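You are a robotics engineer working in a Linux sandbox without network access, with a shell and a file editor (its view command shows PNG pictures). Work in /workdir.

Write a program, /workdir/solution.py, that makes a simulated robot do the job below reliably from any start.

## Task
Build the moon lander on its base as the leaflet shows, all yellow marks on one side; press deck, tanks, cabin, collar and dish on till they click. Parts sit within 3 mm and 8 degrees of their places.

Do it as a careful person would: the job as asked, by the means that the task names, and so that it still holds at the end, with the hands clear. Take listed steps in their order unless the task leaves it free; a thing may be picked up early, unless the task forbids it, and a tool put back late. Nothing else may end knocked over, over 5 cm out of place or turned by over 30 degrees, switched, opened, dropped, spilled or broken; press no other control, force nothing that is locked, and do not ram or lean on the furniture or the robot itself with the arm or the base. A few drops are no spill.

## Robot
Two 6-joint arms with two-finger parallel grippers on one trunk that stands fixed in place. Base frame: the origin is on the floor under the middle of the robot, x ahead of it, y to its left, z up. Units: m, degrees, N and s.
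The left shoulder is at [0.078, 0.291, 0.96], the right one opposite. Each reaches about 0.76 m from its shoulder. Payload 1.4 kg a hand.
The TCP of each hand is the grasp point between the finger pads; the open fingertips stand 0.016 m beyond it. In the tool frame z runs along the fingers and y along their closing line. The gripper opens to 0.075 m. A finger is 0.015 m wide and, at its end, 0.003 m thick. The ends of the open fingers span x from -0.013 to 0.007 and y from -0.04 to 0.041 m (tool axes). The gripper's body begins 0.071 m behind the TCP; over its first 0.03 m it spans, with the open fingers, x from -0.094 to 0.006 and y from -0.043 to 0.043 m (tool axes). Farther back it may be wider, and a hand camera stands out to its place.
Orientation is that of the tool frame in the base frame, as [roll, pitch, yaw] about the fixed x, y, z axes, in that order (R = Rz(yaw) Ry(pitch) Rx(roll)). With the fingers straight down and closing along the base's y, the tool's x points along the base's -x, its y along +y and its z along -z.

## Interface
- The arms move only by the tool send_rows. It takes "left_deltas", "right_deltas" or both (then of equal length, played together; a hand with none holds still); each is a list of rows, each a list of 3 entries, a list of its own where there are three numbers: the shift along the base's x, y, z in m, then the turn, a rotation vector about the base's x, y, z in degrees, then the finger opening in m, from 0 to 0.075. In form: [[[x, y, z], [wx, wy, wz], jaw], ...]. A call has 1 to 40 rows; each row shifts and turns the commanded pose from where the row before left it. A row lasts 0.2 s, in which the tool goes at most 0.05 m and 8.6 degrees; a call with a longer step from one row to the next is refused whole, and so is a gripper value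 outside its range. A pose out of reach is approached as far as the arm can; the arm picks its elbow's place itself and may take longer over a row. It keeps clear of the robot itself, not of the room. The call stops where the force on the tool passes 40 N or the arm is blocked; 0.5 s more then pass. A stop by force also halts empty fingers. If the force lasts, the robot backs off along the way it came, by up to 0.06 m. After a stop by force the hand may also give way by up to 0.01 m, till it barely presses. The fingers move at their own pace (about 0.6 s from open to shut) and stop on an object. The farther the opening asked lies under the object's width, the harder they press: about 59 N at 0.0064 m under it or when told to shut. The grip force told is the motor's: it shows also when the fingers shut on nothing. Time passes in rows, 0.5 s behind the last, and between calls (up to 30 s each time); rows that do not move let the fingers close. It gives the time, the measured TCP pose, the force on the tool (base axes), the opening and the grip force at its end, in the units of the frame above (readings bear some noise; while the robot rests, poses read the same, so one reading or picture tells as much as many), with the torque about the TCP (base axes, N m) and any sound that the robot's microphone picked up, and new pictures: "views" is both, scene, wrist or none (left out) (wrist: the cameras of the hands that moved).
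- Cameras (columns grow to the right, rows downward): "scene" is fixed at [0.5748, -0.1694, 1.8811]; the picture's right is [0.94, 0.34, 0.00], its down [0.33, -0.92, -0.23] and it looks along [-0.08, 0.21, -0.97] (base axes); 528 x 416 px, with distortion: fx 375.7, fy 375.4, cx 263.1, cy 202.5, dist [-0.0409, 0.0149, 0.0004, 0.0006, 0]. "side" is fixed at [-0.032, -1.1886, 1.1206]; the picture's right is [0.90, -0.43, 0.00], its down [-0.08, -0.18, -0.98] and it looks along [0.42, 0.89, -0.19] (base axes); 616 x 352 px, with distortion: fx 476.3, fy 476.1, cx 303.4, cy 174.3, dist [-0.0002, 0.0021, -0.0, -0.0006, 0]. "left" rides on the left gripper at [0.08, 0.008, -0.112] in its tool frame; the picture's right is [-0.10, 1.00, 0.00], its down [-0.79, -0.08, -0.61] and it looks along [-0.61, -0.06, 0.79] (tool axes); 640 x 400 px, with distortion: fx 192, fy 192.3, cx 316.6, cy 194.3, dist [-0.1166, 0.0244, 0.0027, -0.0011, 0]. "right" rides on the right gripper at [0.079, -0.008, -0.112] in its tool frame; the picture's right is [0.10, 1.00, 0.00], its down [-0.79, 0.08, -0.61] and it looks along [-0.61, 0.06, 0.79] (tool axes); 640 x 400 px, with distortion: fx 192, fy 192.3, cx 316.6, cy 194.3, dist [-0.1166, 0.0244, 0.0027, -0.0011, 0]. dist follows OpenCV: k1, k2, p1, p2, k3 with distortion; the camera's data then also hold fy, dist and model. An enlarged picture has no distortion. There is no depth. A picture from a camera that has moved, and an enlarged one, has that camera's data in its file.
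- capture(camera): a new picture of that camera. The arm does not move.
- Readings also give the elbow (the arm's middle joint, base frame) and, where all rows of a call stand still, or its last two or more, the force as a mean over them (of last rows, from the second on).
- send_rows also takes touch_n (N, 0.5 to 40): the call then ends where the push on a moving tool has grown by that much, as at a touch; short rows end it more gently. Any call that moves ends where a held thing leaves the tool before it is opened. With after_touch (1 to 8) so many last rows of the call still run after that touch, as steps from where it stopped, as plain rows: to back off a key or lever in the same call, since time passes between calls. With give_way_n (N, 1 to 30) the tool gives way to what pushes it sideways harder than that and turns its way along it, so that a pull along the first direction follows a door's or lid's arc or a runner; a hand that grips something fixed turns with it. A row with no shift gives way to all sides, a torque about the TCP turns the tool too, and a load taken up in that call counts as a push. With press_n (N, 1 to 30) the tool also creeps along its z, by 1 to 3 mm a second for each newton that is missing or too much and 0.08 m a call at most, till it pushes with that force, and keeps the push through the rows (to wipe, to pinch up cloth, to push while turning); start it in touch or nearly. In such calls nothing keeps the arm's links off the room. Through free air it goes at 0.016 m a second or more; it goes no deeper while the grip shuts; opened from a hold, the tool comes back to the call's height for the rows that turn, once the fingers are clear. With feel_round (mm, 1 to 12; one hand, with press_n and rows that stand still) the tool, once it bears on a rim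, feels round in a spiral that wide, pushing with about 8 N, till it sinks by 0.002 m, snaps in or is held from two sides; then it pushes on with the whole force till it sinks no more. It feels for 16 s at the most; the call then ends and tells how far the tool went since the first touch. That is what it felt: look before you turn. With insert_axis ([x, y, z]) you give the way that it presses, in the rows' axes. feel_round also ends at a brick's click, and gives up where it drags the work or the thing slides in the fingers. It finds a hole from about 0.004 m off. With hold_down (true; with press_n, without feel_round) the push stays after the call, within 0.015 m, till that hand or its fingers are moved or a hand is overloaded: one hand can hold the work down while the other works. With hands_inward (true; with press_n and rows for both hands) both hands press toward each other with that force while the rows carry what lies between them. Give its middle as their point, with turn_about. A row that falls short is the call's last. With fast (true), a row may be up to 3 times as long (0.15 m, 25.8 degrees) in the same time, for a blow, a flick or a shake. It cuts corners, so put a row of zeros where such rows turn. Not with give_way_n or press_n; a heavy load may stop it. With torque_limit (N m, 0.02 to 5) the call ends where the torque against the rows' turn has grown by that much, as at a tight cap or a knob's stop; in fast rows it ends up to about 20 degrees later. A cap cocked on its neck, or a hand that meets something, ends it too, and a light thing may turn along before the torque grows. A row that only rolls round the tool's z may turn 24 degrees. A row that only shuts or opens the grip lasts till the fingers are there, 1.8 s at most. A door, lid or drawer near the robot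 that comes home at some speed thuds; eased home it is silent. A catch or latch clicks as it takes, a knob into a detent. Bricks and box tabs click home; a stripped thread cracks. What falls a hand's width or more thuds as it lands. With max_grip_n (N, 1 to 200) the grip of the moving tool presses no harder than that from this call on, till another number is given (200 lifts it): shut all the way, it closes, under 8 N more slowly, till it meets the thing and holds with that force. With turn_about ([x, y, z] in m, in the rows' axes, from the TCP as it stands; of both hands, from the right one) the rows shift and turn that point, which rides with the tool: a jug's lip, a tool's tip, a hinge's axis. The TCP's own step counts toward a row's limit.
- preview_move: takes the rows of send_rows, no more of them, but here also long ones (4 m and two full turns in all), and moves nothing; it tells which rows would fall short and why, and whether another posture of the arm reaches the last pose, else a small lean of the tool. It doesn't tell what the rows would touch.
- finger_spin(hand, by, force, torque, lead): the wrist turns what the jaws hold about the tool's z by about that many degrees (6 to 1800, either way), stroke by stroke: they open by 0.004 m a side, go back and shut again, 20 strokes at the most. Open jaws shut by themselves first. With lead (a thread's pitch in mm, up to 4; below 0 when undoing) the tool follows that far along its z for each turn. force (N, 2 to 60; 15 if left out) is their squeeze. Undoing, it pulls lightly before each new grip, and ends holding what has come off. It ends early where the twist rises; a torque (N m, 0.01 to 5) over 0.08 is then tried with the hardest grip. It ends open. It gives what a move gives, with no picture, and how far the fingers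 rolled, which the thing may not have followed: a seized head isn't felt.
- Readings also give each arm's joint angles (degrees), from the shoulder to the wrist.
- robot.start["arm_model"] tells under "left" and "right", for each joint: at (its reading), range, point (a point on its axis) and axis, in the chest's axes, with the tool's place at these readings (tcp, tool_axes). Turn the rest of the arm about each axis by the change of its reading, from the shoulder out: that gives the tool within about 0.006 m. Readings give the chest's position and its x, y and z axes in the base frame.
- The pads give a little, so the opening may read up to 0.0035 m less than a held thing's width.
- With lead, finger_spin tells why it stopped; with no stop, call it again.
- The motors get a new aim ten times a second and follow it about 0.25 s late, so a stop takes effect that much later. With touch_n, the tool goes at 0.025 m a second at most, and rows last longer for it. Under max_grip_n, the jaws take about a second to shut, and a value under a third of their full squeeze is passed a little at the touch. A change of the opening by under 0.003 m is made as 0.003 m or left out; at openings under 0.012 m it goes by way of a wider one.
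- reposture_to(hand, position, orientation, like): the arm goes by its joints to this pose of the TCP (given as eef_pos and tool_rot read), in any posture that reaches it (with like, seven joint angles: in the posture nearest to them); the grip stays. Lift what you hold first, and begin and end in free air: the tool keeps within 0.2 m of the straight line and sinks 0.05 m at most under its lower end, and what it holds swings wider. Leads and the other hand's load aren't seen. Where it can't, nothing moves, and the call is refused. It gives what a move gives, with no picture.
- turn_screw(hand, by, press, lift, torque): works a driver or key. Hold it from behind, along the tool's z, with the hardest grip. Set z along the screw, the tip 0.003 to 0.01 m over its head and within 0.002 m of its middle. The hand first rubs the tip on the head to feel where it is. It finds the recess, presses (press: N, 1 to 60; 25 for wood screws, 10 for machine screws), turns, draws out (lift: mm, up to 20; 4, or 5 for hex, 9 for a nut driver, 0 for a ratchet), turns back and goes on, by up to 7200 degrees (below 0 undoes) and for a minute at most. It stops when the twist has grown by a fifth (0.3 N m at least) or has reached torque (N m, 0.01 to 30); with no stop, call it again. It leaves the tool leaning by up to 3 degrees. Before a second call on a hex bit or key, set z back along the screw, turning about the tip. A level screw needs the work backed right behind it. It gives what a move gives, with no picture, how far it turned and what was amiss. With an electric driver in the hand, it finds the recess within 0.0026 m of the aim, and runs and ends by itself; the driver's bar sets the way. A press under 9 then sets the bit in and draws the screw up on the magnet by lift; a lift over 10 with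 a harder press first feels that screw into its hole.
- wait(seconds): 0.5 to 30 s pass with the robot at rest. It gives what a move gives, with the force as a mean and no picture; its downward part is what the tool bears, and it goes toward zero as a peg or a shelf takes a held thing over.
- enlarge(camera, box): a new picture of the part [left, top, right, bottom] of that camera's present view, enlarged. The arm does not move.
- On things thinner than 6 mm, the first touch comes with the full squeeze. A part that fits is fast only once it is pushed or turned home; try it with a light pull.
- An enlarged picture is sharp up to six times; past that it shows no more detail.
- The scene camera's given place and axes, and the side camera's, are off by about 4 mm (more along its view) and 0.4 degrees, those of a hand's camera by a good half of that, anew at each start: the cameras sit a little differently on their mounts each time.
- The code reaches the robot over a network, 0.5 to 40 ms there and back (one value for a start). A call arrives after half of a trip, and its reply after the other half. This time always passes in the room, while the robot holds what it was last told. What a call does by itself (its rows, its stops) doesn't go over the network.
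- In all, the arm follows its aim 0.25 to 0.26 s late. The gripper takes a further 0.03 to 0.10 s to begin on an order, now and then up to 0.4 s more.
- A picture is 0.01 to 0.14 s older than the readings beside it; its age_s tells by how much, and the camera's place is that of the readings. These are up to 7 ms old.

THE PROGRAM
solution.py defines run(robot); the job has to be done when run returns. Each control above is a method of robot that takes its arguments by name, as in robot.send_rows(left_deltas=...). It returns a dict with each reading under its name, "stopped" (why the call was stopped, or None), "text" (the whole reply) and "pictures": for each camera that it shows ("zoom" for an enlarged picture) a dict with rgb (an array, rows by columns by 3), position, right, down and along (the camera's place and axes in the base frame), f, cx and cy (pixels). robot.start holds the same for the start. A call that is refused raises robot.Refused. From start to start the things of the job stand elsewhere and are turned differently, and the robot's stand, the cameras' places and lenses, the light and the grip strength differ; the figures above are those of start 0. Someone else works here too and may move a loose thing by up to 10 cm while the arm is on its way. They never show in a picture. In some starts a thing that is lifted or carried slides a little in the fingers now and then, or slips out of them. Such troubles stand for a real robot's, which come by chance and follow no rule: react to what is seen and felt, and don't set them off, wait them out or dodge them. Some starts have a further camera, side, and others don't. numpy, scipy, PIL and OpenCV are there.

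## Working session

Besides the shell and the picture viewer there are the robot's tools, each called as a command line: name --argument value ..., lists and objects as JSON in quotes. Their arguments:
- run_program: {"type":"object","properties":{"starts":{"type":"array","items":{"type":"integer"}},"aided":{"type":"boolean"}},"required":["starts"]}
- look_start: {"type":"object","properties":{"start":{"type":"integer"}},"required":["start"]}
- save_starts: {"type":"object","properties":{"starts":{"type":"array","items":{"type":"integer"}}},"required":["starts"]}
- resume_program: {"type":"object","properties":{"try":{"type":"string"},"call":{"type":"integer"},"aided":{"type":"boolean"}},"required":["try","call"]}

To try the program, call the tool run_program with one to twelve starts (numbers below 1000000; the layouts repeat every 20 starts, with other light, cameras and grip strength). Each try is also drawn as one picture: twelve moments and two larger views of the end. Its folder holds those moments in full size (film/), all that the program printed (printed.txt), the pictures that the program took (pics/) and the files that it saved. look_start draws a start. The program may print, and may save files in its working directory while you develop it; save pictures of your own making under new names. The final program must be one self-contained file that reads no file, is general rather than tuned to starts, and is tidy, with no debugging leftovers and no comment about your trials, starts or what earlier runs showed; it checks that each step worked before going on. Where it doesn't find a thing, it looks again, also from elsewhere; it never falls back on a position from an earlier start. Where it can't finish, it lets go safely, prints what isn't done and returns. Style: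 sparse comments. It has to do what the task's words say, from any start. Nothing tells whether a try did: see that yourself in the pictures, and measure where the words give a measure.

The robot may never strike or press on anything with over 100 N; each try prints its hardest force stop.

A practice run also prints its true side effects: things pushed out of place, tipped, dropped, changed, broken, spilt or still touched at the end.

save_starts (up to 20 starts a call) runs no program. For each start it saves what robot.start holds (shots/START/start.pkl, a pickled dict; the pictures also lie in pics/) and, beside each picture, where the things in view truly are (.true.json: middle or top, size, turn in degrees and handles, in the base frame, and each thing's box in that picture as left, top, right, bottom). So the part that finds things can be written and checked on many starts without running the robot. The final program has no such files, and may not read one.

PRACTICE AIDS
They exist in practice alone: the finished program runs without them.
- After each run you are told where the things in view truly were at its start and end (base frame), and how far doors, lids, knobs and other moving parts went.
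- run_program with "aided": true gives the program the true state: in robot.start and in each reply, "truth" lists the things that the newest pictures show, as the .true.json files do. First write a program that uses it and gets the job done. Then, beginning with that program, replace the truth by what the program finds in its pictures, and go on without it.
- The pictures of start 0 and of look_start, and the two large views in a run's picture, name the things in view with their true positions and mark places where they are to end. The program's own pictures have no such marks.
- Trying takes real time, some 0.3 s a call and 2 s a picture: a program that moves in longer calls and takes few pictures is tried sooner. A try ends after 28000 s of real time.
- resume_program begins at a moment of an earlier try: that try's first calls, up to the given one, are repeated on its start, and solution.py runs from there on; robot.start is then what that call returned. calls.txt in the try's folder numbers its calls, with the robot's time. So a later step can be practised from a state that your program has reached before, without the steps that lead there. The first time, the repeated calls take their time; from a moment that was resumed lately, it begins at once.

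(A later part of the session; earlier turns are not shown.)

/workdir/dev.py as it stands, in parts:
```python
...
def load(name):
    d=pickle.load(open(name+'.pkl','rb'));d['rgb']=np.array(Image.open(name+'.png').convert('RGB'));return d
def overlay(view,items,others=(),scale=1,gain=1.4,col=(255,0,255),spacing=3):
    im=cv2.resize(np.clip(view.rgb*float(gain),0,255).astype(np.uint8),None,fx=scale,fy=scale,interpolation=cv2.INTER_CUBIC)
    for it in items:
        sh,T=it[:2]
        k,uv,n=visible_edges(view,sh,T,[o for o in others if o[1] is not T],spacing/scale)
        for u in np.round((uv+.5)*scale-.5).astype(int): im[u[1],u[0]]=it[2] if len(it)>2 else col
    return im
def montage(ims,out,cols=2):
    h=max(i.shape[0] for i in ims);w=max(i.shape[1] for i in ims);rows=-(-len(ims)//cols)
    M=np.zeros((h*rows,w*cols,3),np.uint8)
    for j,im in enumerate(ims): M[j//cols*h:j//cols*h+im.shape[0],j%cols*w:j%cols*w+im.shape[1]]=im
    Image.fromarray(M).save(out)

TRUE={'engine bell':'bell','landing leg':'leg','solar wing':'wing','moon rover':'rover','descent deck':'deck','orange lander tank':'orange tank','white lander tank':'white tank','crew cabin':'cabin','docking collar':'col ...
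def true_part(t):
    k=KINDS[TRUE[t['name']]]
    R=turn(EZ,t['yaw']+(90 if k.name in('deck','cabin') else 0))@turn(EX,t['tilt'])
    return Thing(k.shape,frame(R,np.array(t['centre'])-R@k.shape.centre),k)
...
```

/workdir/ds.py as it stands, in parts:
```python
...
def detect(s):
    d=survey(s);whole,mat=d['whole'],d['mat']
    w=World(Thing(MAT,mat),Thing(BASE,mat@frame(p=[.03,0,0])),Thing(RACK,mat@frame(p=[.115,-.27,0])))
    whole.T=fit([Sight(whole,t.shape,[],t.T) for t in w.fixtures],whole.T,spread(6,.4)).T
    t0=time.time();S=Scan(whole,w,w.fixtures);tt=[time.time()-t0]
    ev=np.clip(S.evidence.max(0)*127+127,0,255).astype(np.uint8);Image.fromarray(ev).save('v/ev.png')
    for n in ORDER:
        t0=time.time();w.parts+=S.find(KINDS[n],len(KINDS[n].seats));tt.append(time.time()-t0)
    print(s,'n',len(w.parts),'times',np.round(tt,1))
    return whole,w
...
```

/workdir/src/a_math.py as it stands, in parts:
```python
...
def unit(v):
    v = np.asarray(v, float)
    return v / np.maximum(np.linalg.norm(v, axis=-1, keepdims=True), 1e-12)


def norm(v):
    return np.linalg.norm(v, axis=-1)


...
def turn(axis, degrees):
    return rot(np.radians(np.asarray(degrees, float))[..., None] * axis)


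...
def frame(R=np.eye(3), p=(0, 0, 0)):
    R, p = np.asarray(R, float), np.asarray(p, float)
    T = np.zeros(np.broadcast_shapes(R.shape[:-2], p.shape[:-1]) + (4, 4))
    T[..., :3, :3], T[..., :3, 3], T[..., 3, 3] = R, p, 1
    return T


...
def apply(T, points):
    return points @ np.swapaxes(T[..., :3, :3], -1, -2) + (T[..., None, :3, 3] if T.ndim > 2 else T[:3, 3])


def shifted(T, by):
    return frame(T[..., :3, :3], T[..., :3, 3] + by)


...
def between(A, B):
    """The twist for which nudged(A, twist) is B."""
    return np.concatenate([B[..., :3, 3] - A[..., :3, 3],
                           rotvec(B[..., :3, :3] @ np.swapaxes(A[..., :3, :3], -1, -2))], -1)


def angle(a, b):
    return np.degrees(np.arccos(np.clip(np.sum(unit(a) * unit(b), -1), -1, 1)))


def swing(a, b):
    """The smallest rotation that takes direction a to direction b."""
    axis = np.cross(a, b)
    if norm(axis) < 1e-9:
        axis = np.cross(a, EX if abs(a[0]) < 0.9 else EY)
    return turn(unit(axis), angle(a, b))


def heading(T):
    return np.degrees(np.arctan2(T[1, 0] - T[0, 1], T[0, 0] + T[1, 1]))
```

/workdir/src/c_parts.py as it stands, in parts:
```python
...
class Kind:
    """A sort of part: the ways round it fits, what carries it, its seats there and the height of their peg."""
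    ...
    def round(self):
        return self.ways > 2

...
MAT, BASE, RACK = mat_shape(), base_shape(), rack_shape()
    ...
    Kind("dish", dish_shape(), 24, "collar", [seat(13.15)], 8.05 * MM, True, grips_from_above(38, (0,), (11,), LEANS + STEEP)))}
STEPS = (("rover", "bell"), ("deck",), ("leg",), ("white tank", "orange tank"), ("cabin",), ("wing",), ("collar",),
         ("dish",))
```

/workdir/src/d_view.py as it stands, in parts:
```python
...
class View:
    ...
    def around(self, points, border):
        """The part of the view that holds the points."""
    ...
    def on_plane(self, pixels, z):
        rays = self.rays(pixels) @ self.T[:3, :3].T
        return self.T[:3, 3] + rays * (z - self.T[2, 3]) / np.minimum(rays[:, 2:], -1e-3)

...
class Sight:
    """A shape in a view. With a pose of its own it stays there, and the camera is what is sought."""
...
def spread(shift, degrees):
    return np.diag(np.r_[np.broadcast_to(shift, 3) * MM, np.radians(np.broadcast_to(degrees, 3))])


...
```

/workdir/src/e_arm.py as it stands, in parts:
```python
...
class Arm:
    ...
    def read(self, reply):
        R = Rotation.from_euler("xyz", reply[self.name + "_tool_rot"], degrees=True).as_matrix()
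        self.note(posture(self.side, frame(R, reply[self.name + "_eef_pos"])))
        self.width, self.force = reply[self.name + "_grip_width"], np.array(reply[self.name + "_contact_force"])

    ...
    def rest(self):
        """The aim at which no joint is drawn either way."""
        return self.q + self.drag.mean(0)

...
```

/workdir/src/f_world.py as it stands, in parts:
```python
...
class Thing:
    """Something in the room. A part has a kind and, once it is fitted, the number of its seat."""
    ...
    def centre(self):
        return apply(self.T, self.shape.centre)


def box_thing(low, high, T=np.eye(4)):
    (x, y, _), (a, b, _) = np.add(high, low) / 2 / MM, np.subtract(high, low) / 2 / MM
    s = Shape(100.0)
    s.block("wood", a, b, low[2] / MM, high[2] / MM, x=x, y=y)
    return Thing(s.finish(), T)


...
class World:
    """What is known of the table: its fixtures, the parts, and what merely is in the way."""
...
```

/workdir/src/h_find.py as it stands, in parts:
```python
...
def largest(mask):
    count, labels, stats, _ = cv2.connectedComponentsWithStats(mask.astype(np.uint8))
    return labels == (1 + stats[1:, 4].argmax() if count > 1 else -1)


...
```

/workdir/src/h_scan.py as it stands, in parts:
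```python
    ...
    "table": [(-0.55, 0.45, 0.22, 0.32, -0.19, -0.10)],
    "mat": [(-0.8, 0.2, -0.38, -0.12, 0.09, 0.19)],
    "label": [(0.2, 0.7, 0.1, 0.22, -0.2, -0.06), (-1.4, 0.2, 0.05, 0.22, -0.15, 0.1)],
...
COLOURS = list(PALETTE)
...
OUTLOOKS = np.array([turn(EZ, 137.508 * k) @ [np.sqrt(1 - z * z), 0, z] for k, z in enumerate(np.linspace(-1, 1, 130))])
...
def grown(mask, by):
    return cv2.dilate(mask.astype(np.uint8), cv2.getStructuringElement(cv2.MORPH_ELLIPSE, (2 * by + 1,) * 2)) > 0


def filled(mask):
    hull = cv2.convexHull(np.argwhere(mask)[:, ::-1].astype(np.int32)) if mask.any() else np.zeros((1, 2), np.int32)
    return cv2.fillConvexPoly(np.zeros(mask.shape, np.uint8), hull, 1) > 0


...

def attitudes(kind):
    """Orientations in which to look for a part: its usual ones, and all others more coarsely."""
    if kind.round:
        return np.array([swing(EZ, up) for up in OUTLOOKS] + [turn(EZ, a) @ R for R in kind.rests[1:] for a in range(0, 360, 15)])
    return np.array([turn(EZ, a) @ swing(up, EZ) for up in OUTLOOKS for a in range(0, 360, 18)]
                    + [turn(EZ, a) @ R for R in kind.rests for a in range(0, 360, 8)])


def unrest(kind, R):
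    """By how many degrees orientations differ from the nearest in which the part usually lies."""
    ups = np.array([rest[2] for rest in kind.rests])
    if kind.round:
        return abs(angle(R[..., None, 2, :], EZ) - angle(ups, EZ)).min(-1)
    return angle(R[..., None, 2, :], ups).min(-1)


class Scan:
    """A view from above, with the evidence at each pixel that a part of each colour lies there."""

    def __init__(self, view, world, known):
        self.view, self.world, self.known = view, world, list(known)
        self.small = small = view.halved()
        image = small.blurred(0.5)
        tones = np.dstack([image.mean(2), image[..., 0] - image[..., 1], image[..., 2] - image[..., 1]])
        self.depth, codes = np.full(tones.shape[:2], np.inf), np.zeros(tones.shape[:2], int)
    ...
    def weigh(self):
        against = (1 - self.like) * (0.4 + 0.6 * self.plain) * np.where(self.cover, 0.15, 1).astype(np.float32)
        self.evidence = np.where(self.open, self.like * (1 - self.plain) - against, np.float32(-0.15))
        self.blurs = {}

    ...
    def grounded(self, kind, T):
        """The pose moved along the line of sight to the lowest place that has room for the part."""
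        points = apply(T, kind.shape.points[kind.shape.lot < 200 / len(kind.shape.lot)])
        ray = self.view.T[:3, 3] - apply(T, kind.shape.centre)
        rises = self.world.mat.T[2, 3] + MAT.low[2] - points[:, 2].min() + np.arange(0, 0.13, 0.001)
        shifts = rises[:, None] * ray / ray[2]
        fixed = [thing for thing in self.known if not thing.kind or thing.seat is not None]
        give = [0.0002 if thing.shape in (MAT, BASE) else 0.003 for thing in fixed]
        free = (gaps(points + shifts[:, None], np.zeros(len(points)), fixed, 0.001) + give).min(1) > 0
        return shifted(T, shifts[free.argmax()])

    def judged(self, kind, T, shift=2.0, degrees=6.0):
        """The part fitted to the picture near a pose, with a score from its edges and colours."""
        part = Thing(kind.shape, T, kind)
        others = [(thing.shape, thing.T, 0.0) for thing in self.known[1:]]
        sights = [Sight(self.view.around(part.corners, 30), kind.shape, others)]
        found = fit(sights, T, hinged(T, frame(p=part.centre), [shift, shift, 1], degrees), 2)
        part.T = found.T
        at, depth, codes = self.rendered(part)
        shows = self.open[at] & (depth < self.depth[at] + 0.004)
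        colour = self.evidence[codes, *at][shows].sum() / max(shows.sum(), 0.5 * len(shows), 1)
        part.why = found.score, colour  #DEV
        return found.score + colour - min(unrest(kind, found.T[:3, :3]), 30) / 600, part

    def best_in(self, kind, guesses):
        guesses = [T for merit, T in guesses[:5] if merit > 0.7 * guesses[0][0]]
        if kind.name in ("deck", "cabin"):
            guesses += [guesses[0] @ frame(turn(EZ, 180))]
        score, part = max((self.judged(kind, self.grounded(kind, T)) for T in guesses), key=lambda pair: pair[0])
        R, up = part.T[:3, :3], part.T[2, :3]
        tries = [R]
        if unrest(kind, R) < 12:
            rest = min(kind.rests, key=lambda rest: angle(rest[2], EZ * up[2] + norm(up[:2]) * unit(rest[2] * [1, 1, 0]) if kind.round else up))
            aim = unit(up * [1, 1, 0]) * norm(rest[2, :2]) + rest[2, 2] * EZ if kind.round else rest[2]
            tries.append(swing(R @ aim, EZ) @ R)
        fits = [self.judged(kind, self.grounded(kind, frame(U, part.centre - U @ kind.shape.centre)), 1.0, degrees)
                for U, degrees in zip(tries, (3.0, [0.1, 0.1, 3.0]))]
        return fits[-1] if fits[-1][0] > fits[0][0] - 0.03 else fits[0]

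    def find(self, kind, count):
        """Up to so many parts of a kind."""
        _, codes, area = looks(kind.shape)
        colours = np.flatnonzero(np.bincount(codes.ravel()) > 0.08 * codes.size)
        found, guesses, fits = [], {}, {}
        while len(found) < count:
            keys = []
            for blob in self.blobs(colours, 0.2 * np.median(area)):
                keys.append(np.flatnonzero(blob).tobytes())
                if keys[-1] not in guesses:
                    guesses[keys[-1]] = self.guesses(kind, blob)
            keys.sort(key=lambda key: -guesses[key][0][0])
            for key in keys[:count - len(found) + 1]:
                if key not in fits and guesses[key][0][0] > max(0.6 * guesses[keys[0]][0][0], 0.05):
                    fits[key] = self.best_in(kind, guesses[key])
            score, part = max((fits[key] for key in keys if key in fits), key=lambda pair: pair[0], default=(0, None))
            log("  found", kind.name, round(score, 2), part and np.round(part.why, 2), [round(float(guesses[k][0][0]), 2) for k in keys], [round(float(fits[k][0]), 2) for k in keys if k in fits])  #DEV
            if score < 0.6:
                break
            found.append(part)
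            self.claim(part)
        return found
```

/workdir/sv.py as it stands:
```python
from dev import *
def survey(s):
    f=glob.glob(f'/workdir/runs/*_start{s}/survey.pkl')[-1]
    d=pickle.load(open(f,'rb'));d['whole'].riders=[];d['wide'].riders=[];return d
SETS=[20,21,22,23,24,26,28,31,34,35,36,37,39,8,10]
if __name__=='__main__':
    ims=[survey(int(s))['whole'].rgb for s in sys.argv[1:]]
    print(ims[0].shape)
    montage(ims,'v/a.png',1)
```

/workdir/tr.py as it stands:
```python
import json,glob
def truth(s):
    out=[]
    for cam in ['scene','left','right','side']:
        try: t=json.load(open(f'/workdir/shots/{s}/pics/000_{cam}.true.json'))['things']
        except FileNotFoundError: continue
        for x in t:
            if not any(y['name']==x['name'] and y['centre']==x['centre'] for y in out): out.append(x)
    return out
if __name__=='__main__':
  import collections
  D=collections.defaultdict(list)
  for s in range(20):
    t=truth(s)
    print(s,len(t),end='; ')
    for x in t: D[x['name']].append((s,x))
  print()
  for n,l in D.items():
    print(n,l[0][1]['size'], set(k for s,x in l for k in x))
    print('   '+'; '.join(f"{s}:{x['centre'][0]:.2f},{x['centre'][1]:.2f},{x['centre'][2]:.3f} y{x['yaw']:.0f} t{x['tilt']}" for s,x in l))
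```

View /workdir/v/a.png

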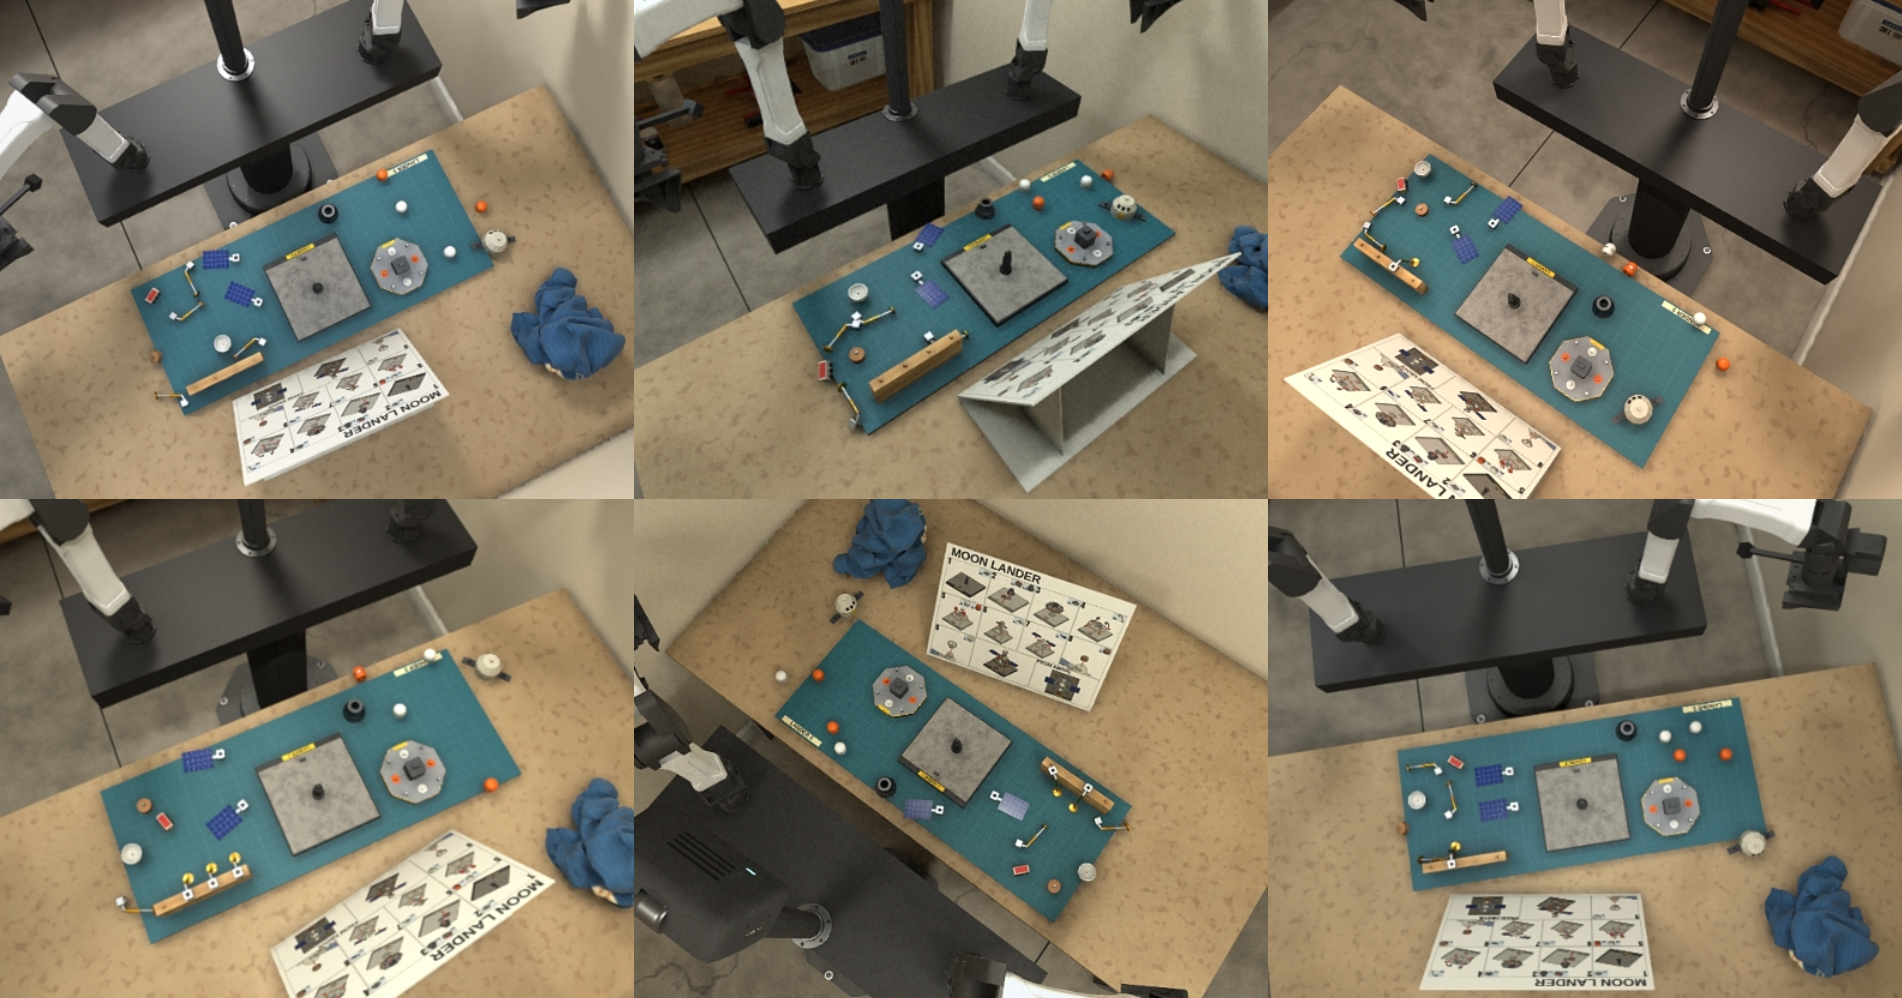

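```bash
cd /workdir; python - <<'E'
p='src/h_scan.py';s=open(p).read()
old=s[s.index("def attitudes(kind):"):s.index("def unrest(")]
new='''def attitudes(kind):
    """Orientations in which to look for a thing: its usual ones, and for a part all others more coarsely."""
    usual = [turn(EZ, a) @ R for R in kind.rests[kind.round:] for a in range(0, 360, 8)]
    if kind.round:
        return np.array(usual + [swing(EZ, up) for up in OUTLOOKS])
    return np.array(usual + [turn(EZ, a) @ swing(up, EZ) for up in OUTLOOKS for a in range(0, 360, 18) if kind.seats])


def at_rest(kind, R):
    """The nearest orientations in which the thing usually lies."""
    up, ups = R[..., None, 2, :], np.array([rest[2] for rest in kind.rests])
    if kind.round:
        ups = unit(up * [1, 1, 0]) * norm(ups[:, :2])[:, None] + ups * EZ
    ups = np.broadcast_to(ups, up.shape[:-2] + ups.shape[-2:])
    return np.take_along_axis(ups, angle(up, ups).argmin(-1)[..., None, None], -2)[..., 0, :]


def unrest(kind, R):
    return angle(R[..., 2, :], at_rest(kind, R))


'''
s=s[:s.index("def attitudes(kind):")]+new.replace('"""The nearest orientations in which the thing usually lies."""','"""What would point up, in the thing\'s own axes, in the nearest of the ways in which it usually lies."""')+s[s.index("class Scan:"):]
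old=s[s.index("    def best_in("):s.index("    def find(")]
new='''    def best_in(self, kind, guesses):
        guesses = [T for merit, T in guesses[:5] if merit > 0.7 * guesses[0][0]]
        if kind.ways == 1 and kind.name != "leg":
            guesses += [guesses[0] @ frame(turn(EZ, 180))]
        part = max((self.judged(kind, T) for T in guesses), key=lambda pair: pair[0])[1]
        R, fits = part.T[:3, :3], [self.judged(kind, part.T, 1.0, 3.0)] * bool(kind.seats)
        if unrest(kind, R) < 25 or not fits:
            R = swing(R @ at_rest(kind, R), EZ) @ R
            fits.append(self.judged(kind, frame(R, part.centre - R @ kind.shape.centre), 1.0, [0.001, 0.001, 3.0]))
        return max(fits, key=lambda pair: pair[0] - 60 * pair[1].centre[2])

    def leaflet(self):
        """Shuts out the card that leans behind the mat, and gives the room that it takes."""
        mat = self.world.mat.T
        white = self.evidence[[COLOURS.index("white"), COLOURS.index("cream")]].max(0) > 0.3
        rows, columns = np.nonzero(white)
        white[rows, columns] = apply(inv(mat), self.small.on_plane(np.c_[columns, rows], mat[2, 3]))[:, 0] > MAT.high[0] + 0.01
        card = largest(white)
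        if np.ptp(np.nonzero(card)[1], initial=0) * 2 * GRAIN < 0.15 if card.any() else True:
            return []
        self.open &= ~grown(filled(card), 3)
        self.weigh()
        hull = cv2.approxPolyDP(cv2.convexHull(np.argwhere(card)[:, ::-1].astype(np.int32)), 2, True)[:, 0]
        hull = self.small.on_plane(hull, mat[2, 3] + MAT.low[2])
        a, b = max(zip(hull, np.roll(hull, 1, 0)), key=lambda ends: min(abs((ends[0] - ends[1])[1]), 0.12) - (ends[0] + ends[1])[0] / 4)
        along = unit(b - a) * np.sign((b - a)[1])
        T = frame(np.stack([np.cross(along, EZ), along, EZ], 1) @ turn(EY, 30), (a + b) / 2)
        return [box_thing((0, -norm(b - a) / 2 - 0.01, 0), (0.03, norm(b - a) / 2 + 0.01, 0.28), T)]

'''
s=s.replace(old,new).replace("if np.ptp(np.nonzero(card)[1], initial=0) * 2 * GRAIN < 0.15 if card.any() else True:","if card.any(0).sum() * 2 * GRAIN < 0.15:")
s=s.replace('''        part = Thing(kind.shape, T, kind)
        others''','''        T = self.grounded(kind, T)
        part = Thing(kind.shape, T, kind)
        others''').replace("[shift, shift, 1], degrees), 2)\n        part.T = found.T","[shift, shift, 0.3], degrees), 2)\n        part.T = self.grounded(kind, found.T)")
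s=s.replace("np.arange(0, 0.13, 0.001)","np.arange(0, 0.13, 0.0005)")
s=s.replace('"mat": [(-0.8, 0.2, -0.38, -0.12, 0.09, 0.19)],','"mat": [(-0.8, 0.2, -0.38, -0.12, 0.09, 0.19), (-1.1, -0.5, -0.3, -0.08, 0.06, 0.18)],')
open(p,'w').write(s)
p='src/c_parts.py';s=open(p).read()
s=s.replace('''STEPS = (''','''FIXTURES = Kind("base", BASE, 1, "", [], 0, False, []), Kind("rack", RACK, 2, "", [], 0, False, [])
STEPS = (''')
open(p,'w').write(s)
p='ds.py';s=open(p).read()
old=s[s.index("    w=World("):s.index("    ev=")]
new='''    w=World(Thing(MAT,mat),None,None);t0=time.time()
    whole.T=fit([Sight(whole,MAT,[],mat)],whole.T,spread(6,.4)).T
    S=Scan(whole,w,w.fixtures);S.leaflet()
    w.base,w.rack=(Thing(k.shape,S.find(k,1)[0].T) for k in FIXTURES)
    S=Scan(whole,w,w.fixtures);w.clutter=S.leaflet();tt=[time.time()-t0]
    print('   base',np.round(between(mat@frame(p=[.03,0,0]),w.base.T)*[1e3,1e3,1e3,57,57,57],1),'rack',np.round(between(mat@frame(p=[.115,-.27,0]),w.rack.T)*[1e3,1e3,1e3,57,57,57],1),'leaflet',[(np.round(c.T[:3,3]-mat[:3,3],3),round(heading(c.T)),round(c.shape.high[1]*2,2)) for c in w.clutter])
'''
s=s.replace(old,new)
open(p,'w').write(s)
E
(python ds.py 34 20 21 22 23 24 26 28 > o1.txt 2>&1 & python ds.py 31 35 36 37 39 8 10 > o2.txt 2>&1; wait); cat o1.txt o2.txt
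```

```text
   base [ 0.2  0.1  0.  -0.   0.   0. ] rack [ 0.3  0.1  0.  -0.   0.  -0. ] leaflet [(array([ 0.211, -0.077, -0.009]), 3, np.float64(0.44))]
34 n 16 times [4.1 1.6 1.9 2.7 0.7 0.8 0.6 0.8 2.1 0.5 2.6]
   BAD leg [ 0.1 -0.3  0.6] tilt 76 81 up [ 0.3  -0.93  0.23] [0.6  0.86]
   BAD leg [-0.4 -0.7  0. ] tilt 92 97 up [-0.    1.   -0.03] [0.57 0.61]
   BAD orange tank [0.3 0.5 1.7] tilt 11 0 up [-0.03  0.2   0.98] [0.87 0.97]
   BAD collar [-0.4 -0.7  0.8] tilt 166 0 up [ 0.16  0.17 -0.97] [0.95 0.78]
   base [ 0.3  0.1  0.   0.   0.  -0. ] rack [   0.1    0.     0.     0.    -0.  -179.1] leaflet [(array([ 0.225, -0.074, -0.009]), 1, np.float64(0.44))]
20 n 16 times [2.2 1.2 1.7 2.6 0.8 0.8 0.4 0.7 1.7 0.6 2.8]
   BAD orange tank [0.2 0.1 2.2] tilt 14 0 up [0.25 0.04 0.97] [0.9  0.95]
   BAD white tank [0.2 0.2 2.1] tilt 14 0 up [0.2  0.14 0.97] [0.93 1.  ]
   BAD white tank [0.3 0.1 2.1] tilt 13 0 up [0.22 0.07 0.97] [0.92 0.99]
   BAD collar [-0.   0.4  0.5] tilt 156 0 up [-0.37  0.17 -0.91] [0.68 0.85]
   base [ 0.1  0.3  0.   0.   0.  -0. ] rack [  0.3   0.2   0.   -0.    0.  179. ] leaflet [(array([ 0.185, -0.078, -0.009]), -3, np.float64(0.44))]
21 n 16 times [1.9 0.9 1.  2.4 0.5 0.9 0.4 0.6 1.9 0.6 2.8]
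   BAD orange tank [ 2.9 -0.7  2.5] tilt 19 0 up [-0.06  0.33  0.94] [0.88 1.  ]
   BAD orange tank [2.4 1.2 2.7] tilt 18 0 up [-0.2   0.24  0.95] [0.88 0.89]
   BAD white tank [ 2.7 -0.4  2.5] tilt 17 0 up [-0.11  0.26  0.96] [0.93 0.99]
   BAD white tank [2.  0.7 2.2] tilt 14 0 up [-0.14  0.19  0.97] [0.91 0.99]
   BAD collar [-1.7  2.6 -4.2] tilt 171 33 up [ 0.09  0.12 -0.99] [0.59 0.61]
   base [ 0.4 -0.1  0.   0.  -0.   0. ] rack [  0.1  -0.1   0.   -0.    0.  179. ] leaflet [(array([ 0.23 ,  0.006, -0.009]), 10, np.float64(0.44))]
22 n 16 times [2.2 1.  1.  2.7 0.6 0.5 0.4 0.6 1.3 0.5 2.4]
   BAD leg [ 1.  -0.2  3.6] tilt 100 92 up [-0.44  0.88 -0.17] [0.61 0.73]
   BAD orange tank [-2.4  0.9  2.5] tilt 17 0 up [0.29 0.01 0.96] [0.93 0.97]
   BAD orange tank [-1.5  0.   2.1] tilt 13 0 up [ 0.22 -0.02  0.97] [0.91 0.97]
   BAD white tank [-2.6 -0.   1.7] tilt 11 0 up [0.15 0.1  0.98] [0.85 0.93]
   BAD white tank [-1.8 -0.4  0.2] tilt 11 0 up [ 0.17 -0.09  0.98] [0.86 0.93]
   BAD collar [0.8 0.3 0.1] tilt 150 0 up [-0.43  0.27 -0.86] [0.84 0.72]
   base [ 0.4  0.3  0.   0.  -0.  -0. ] rack [ 0.2  0.   0.  -0.  -0.  -0. ] leaflet [(array([ 0.217, -0.036, -0.009]), -9, np.float64(0.44))]
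23 n 16 times [2.1 0.9 0.8 2.8 0.4 0.7 0.4 0.6 1.3 0.6 2.6]
   BAD orange tank [-2.5  0.4  3.3] tilt 25 0 up [0.27 0.33 0.9 ] [0.92 0.93]
   BAD orange tank [-1.8  0.   2.7] tilt 20 0 up [0.25 0.23 0.94] [0.93 0.95]
   BAD collar [ 1.9 -0.8  0.7] tilt 163 0 up [-0.24  0.16 -0.96] [0.83 0.76]
   base [ 0.4  0.   0.   0.  -0.  -0. ] rack [  0.1  -0.1   0.   -0.    0.  179. ] leaflet [(array([ 0.24 , -0.057, -0.009]), 10, np.float64(0.44))]
24 n 16 times [2.1 0.9 0.9 2.4 0.4 0.8 0.4 0.6 1.5 0.5 2.5]
   BAD white tank [-0.   0.4  2.6] tilt 17 0 up [0.15 0.26 0.95] [0.94 0.89]
   BAD white tank [0.1 0.1 1.9] tilt 12 0 up [0.19 0.08 0.98] [0.93 1.  ]
   BAD collar [ 0.4 -0.1  0.2] tilt 152 0 up [-0.37  0.29 -0.88] [0.83 0.74]
   base [ 0.1 -0.1  0.   0.  -0.  -0. ] rack [   0.3   -0.     0.     0.     0.  -179. ] leaflet [(array([ 0.217,  0.036, -0.009]), 0, np.float64(0.44))]
26 n 16 times [1.9 0.8 0.9 2.  0.7 0.5 0.4 0.6 1.3 0.4 1.8]
   BAD orange tank [ 0.4 -0.1  2.4] tilt 16 0 up [-0.23  0.15  0.96] [0.9 1. ]
   BAD white tank [0.3 0.1 2.8] tilt 19 0 up [-0.3   0.13  0.94] [0.81 0.84]
   BAD white tank [0.  0.7 2. ] tilt 0 95 up [ 0. -0.  1.] [0.43 0.84]
   BAD collar [1.3 4.7 0.7] tilt 166 0 up [ 0.17 -0.17 -0.97] [0.66 0.59]
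   base [ 0.4  0.5  0.   0.  -0.  -0. ] rack [  0.2   0.2   0.   -0.    0.  179.1] leaflet [(array([ 0.243,  0.006, -0.009]), 15, np.float64(0.44))]
28 n 16 times [2.  0.9 1.1 2.3 0.5 0.7 0.4 0.6 1.7 0.5 2.4]
   BAD orange tank [0.6 0.2 3.3] tilt 26 0 up [0.21 0.38 0.9 ] [0.94 0.93]
   BAD orange tank [0.6 0.5 2.9] tilt 21 0 up [0.17 0.31 0.94] [0.93 0.96]
   BAD white tank [0.6 0.1 3.2] tilt 26 0 up [0.13 0.42 0.9 ] [0.94 0.94]
   BAD collar [-0.4  0.1  2.6] tilt 9 0 up [ 0.15 -0.06  0.99] [0.89 0.85]
   base [ 0.   0.2  0.  -0.   0.  -0.1] rack [   0.1    0.2    0.    -0.    -0.  -179. ] leaflet [(array([ 0.212, -0.111, -0.009]), -9, np.float64(0.44))]
31 n 16 times [4.2 1.7 2.9 3.1 1.1 0.8 0.5 0.7 2.4 0.6 3.7]
   BAD leg [ 2.6 -0.5  0.4] tilt 56 63 up [ 0.73 -0.4   0.55] [0.56 0.59]
   BAD orange tank [-0.1  0.3  2.4] tilt 16 0 up [-0.14  0.23  0.96] [0.93 0.96]
   BAD orange tank [-0.1  0.2  1.9] tilt 12 0 up [-0.14  0.14  0.98] [0.93 0.97]
   BAD white tank [-0.1  0.2  2.6] tilt 17 0 up [-0.19  0.23  0.95] [0.95 0.99]
   BAD white tank [-0.1  0.3  1.8] tilt 11 0 up [-0.1   0.16  0.98] [0.95 0.99]
   BAD collar [-0.3  1.9 -4.3] tilt 175 30 up [ 0.05  0.08 -1.  ] [0.61 0.6 ]
   base [ 0.5  0.4  0.  -0.   0.  -0. ] rack [   0.4    0.3    0.    -0.     0.  -179.1] leaflet [(array([ 0.189, -0.022, -0.009]), 0, np.float64(0.44))]
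35 n 15 times [2.3 1.1 1.4 2.8 0.6 0.6 0.4 0.6 1.7 0.5 3.1]
   BAD leg [-121.5  -89.     0. ] tilt 92 92 up [ 0.    1.   -0.03] [0.66 0.69]
   BAD orange tank [ 2.4 -3.1  4.2] tilt 51 90 up [-0.47  0.63  0.62] [0.66 0.7 ]
   BAD orange tank [-2.1  1.8  1.1] tilt 128 0 up [ 0.48 -0.62 -0.62] [0.6  0.78]
   BAD white tank [-0.7  0.1  2.9] tilt 55 0 up [-0.51  0.64  0.58] [0.91 0.81]
   BAD white tank [-0.5  0.   3. ] tilt 54 0 up [-0.42  0.69  0.58] [0.87 0.84]
   BAD collar [ 0.5 -0.3  0.1] tilt 149 0 up [ 0.51 -0.05 -0.86] [0.79 0.75]
   base [ 0.6  0.4  0.   0.  -0.  -0. ] rack [ 0.2 -0.   0.  -0.  -0.  -0. ] leaflet [(array([ 0.222, -0.002, -0.009]), -5, np.float64(0.43))]
36 n 16 times [2.3 0.9 1.2 2.2 0.4 0.8 0.4 0.6 1.7 0.6 2.4]
   BAD orange tank [ 1.5 -0.1  3.4] tilt 26 0 up [0.22 0.38 0.9 ] [0.88 0.98]
   BAD orange tank [1.2 0.6 2.6] tilt 18 0 up [0.1  0.3  0.95] [0.89 0.95]
   BAD white tank [2.4 0.6 2.9] tilt 28 0 up [0.05 0.47 0.88] [0.93 0.96]
   BAD white tank [0.9 0.4 2.6] tilt 18 0 up [0.14 0.27 0.95] [0.95 0.98]
   BAD collar [ 0.  -0.4  0.7] tilt 165 0 up [-0.26 -0.02 -0.97] [0.91 0.76]
   base [ 0.3  0.2  0.   0.   0.  -0. ] rack [  0.3   0.2   0.    0.    0.  179. ] leaflet [(array([ 0.237,  0.002, -0.009]), 7, np.float64(0.44))]
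37 n 16 times [2.2 0.9 1.  2.4 0.4 0.7 0.4 0.6 1.4 0.5 2.1]
   BAD orange tank [-0.1  0.   3.4] tilt 27 0 up [-0.42  0.16  0.89] [0.94 0.94]
   BAD white tank [0.  0.  3.3] tilt 28 0 up [-0.38  0.27  0.89] [0.96 0.96]
   BAD white tank [-0.  -0.   3.1] tilt 24 0 up [-0.35  0.22  0.91] [0.96 0.97]
   BAD collar [ 0.6  2.8 -3.2] tilt 165 27 up [-0.11 -0.22 -0.97] [0.66 0.62]
   base [ 0.2  0.3  0.   0.  -0.   0. ] rack [ 0.3  0.2  0.  -0.   0.   0. ] leaflet [(array([ 0.23 ,  0.008, -0.009]), 8, np.float64(0.44))]
39 n 15 times [2.1 0.9 0.8 3.2 0.7 0.8 0.4 0.7 2.  0.5 2.4]
   MISSING bell
   BAD orange tank [-0.3  0.4  1.9] tilt 23 0 up [-0.1   0.38  0.92] [0.92 0.8 ]
   BAD white tank [-0.3 -0.1  3.6] tilt 32 0 up [-0.32  0.43  0.84] [0.79 0.84]
   BAD white tank [-0.1  0.   3.2] tilt 24 0 up [-0.2   0.36  0.91] [0.95 0.97]
   BAD collar [2.8 1.  0.7] tilt 178 0 up [-0.01 -0.04 -1.  ] [0.76 0.7 ]
   base [ 0.3  0.3  0.  -0.  -0.   0. ] rack [ 0.4  0.2  0.  -0.   0.   0. ] leaflet [(array([ 0.241,  0.005, -0.009]), 15, np.float64(0.44))]
8 n 16 times [2.  0.9 1.  2.6 0.5 0.7 0.4 0.6 1.4 0.4 2. ]
   BAD orange tank [-1.1  0.3  3.2] tilt 24 0 up [-0.25  0.33  0.91] [0.94 0.96]
   BAD orange tank [-1.1  0.   3. ] tilt 23 0 up [-0.33  0.22  0.92] [0.92 0.97]
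   BAD white tank [-1.2 -0.   3.4] tilt 28 0 up [-0.23  0.4   0.89] [0.92 0.93]
   BAD white tank [-0.9  0.   2.9] tilt 22 0 up [-0.31  0.21  0.93] [0.95 0.98]
   BAD collar [ 0.7 -0.4  0.3] tilt 152 0 up [ 0.27  0.38 -0.89] [0.82 0.74]
   base [ 0.1  0.2  0.  -0.   0.  -0.1] rack [   0.3    0.1    0.     0.    -0.  -179. ] leaflet [(array([ 0.219,  0.068, -0.009]), -8, np.float64(0.44))]
10 n 16 times [1.9 0.8 0.7 2.4 0.7 0.6 0.4 0.7 1.7 0.5 2. ]
   BAD leg [-0.4 -0.5  1.1] tilt 91 100 up [ 0.27  0.96 -0.02] [0.6  0.71]
   BAD orange tank [2.3 0.  2.6] tilt 18 0 up [-0.13  0.28  0.95] [0.88 0.97]
   BAD orange tank [1.4 0.1 2.1] tilt 14 0 up [-0.17  0.16  0.97] [0.92 0.76]
   BAD white tank [2.7 0.3 3. ] tilt 22 0 up [-0.18  0.33  0.93] [0.93 0.95]
   BAD white tank [1.4 0.5 2.1] tilt 14 0 up [-0.15  0.18  0.97] [0.95 0.8 ]
```

```bash
cd /workdir; cat > d1.py <<'E'
from ds import *
ims=[]
for s,names in((28,['orange tank','white tank','collar']),(35,['white tank','orange tank','collar']),(39,['bell','collar','white tank'])):
    d=survey(s);whole,mat=d['whole'],d['mat'];w=World(Thing(MAT,mat),None,None)
    whole.T=fit([Sight(whole,MAT,[],mat)],whole.T,spread(6,.4)).T
    S=Scan(whole,w,w.fixtures);P=pickle.load(open(f'v/parts{s}.pkl','rb'))
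    shift=[T for n,T in P if n=='deck'][0][:3,3]-[true_part(t) for t in truth(s%20) if 'deck' in t['name']][0].T[:3,3]
    for n in names:
        p=[true_part(t) for t in truth(s%20) if TRUE[t['name']]==n][-1];p.T=shifted(p.T,shift)
        sc,q=S.judged(p.kind,p.T,3,[.001,.001,3]);print(s,n,round(sc,2),np.round(q.why,2))
        v=whole.around(q.corners,14);ims.append(cv2.resize(v.rgb,None,fx=4,fy=4,interpolation=cv2.INTER_CUBIC));ims.append(overlay(v,[(q.shape,q.T)],scale=4,gain=1,spacing=4))
montage(ims,'v/a.png',6)
E
python d1.py
```

```text
28 orange tank 1.55 [0.78 0.77]
28 white tank 1.78 [0.88 0.9 ]
28 collar 1.53 [0.74 0.79]
35 white tank 1.49 [0.81 0.68]
35 orange tank 1.45 [0.85 0.6 ]
35 collar 1.41 [0.8  0.62]
39 bell 0.73 [0.66 0.08]
39 collar 1.46 [0.75 0.71]
39 white tank 1.52 [0.78 0.74]
```

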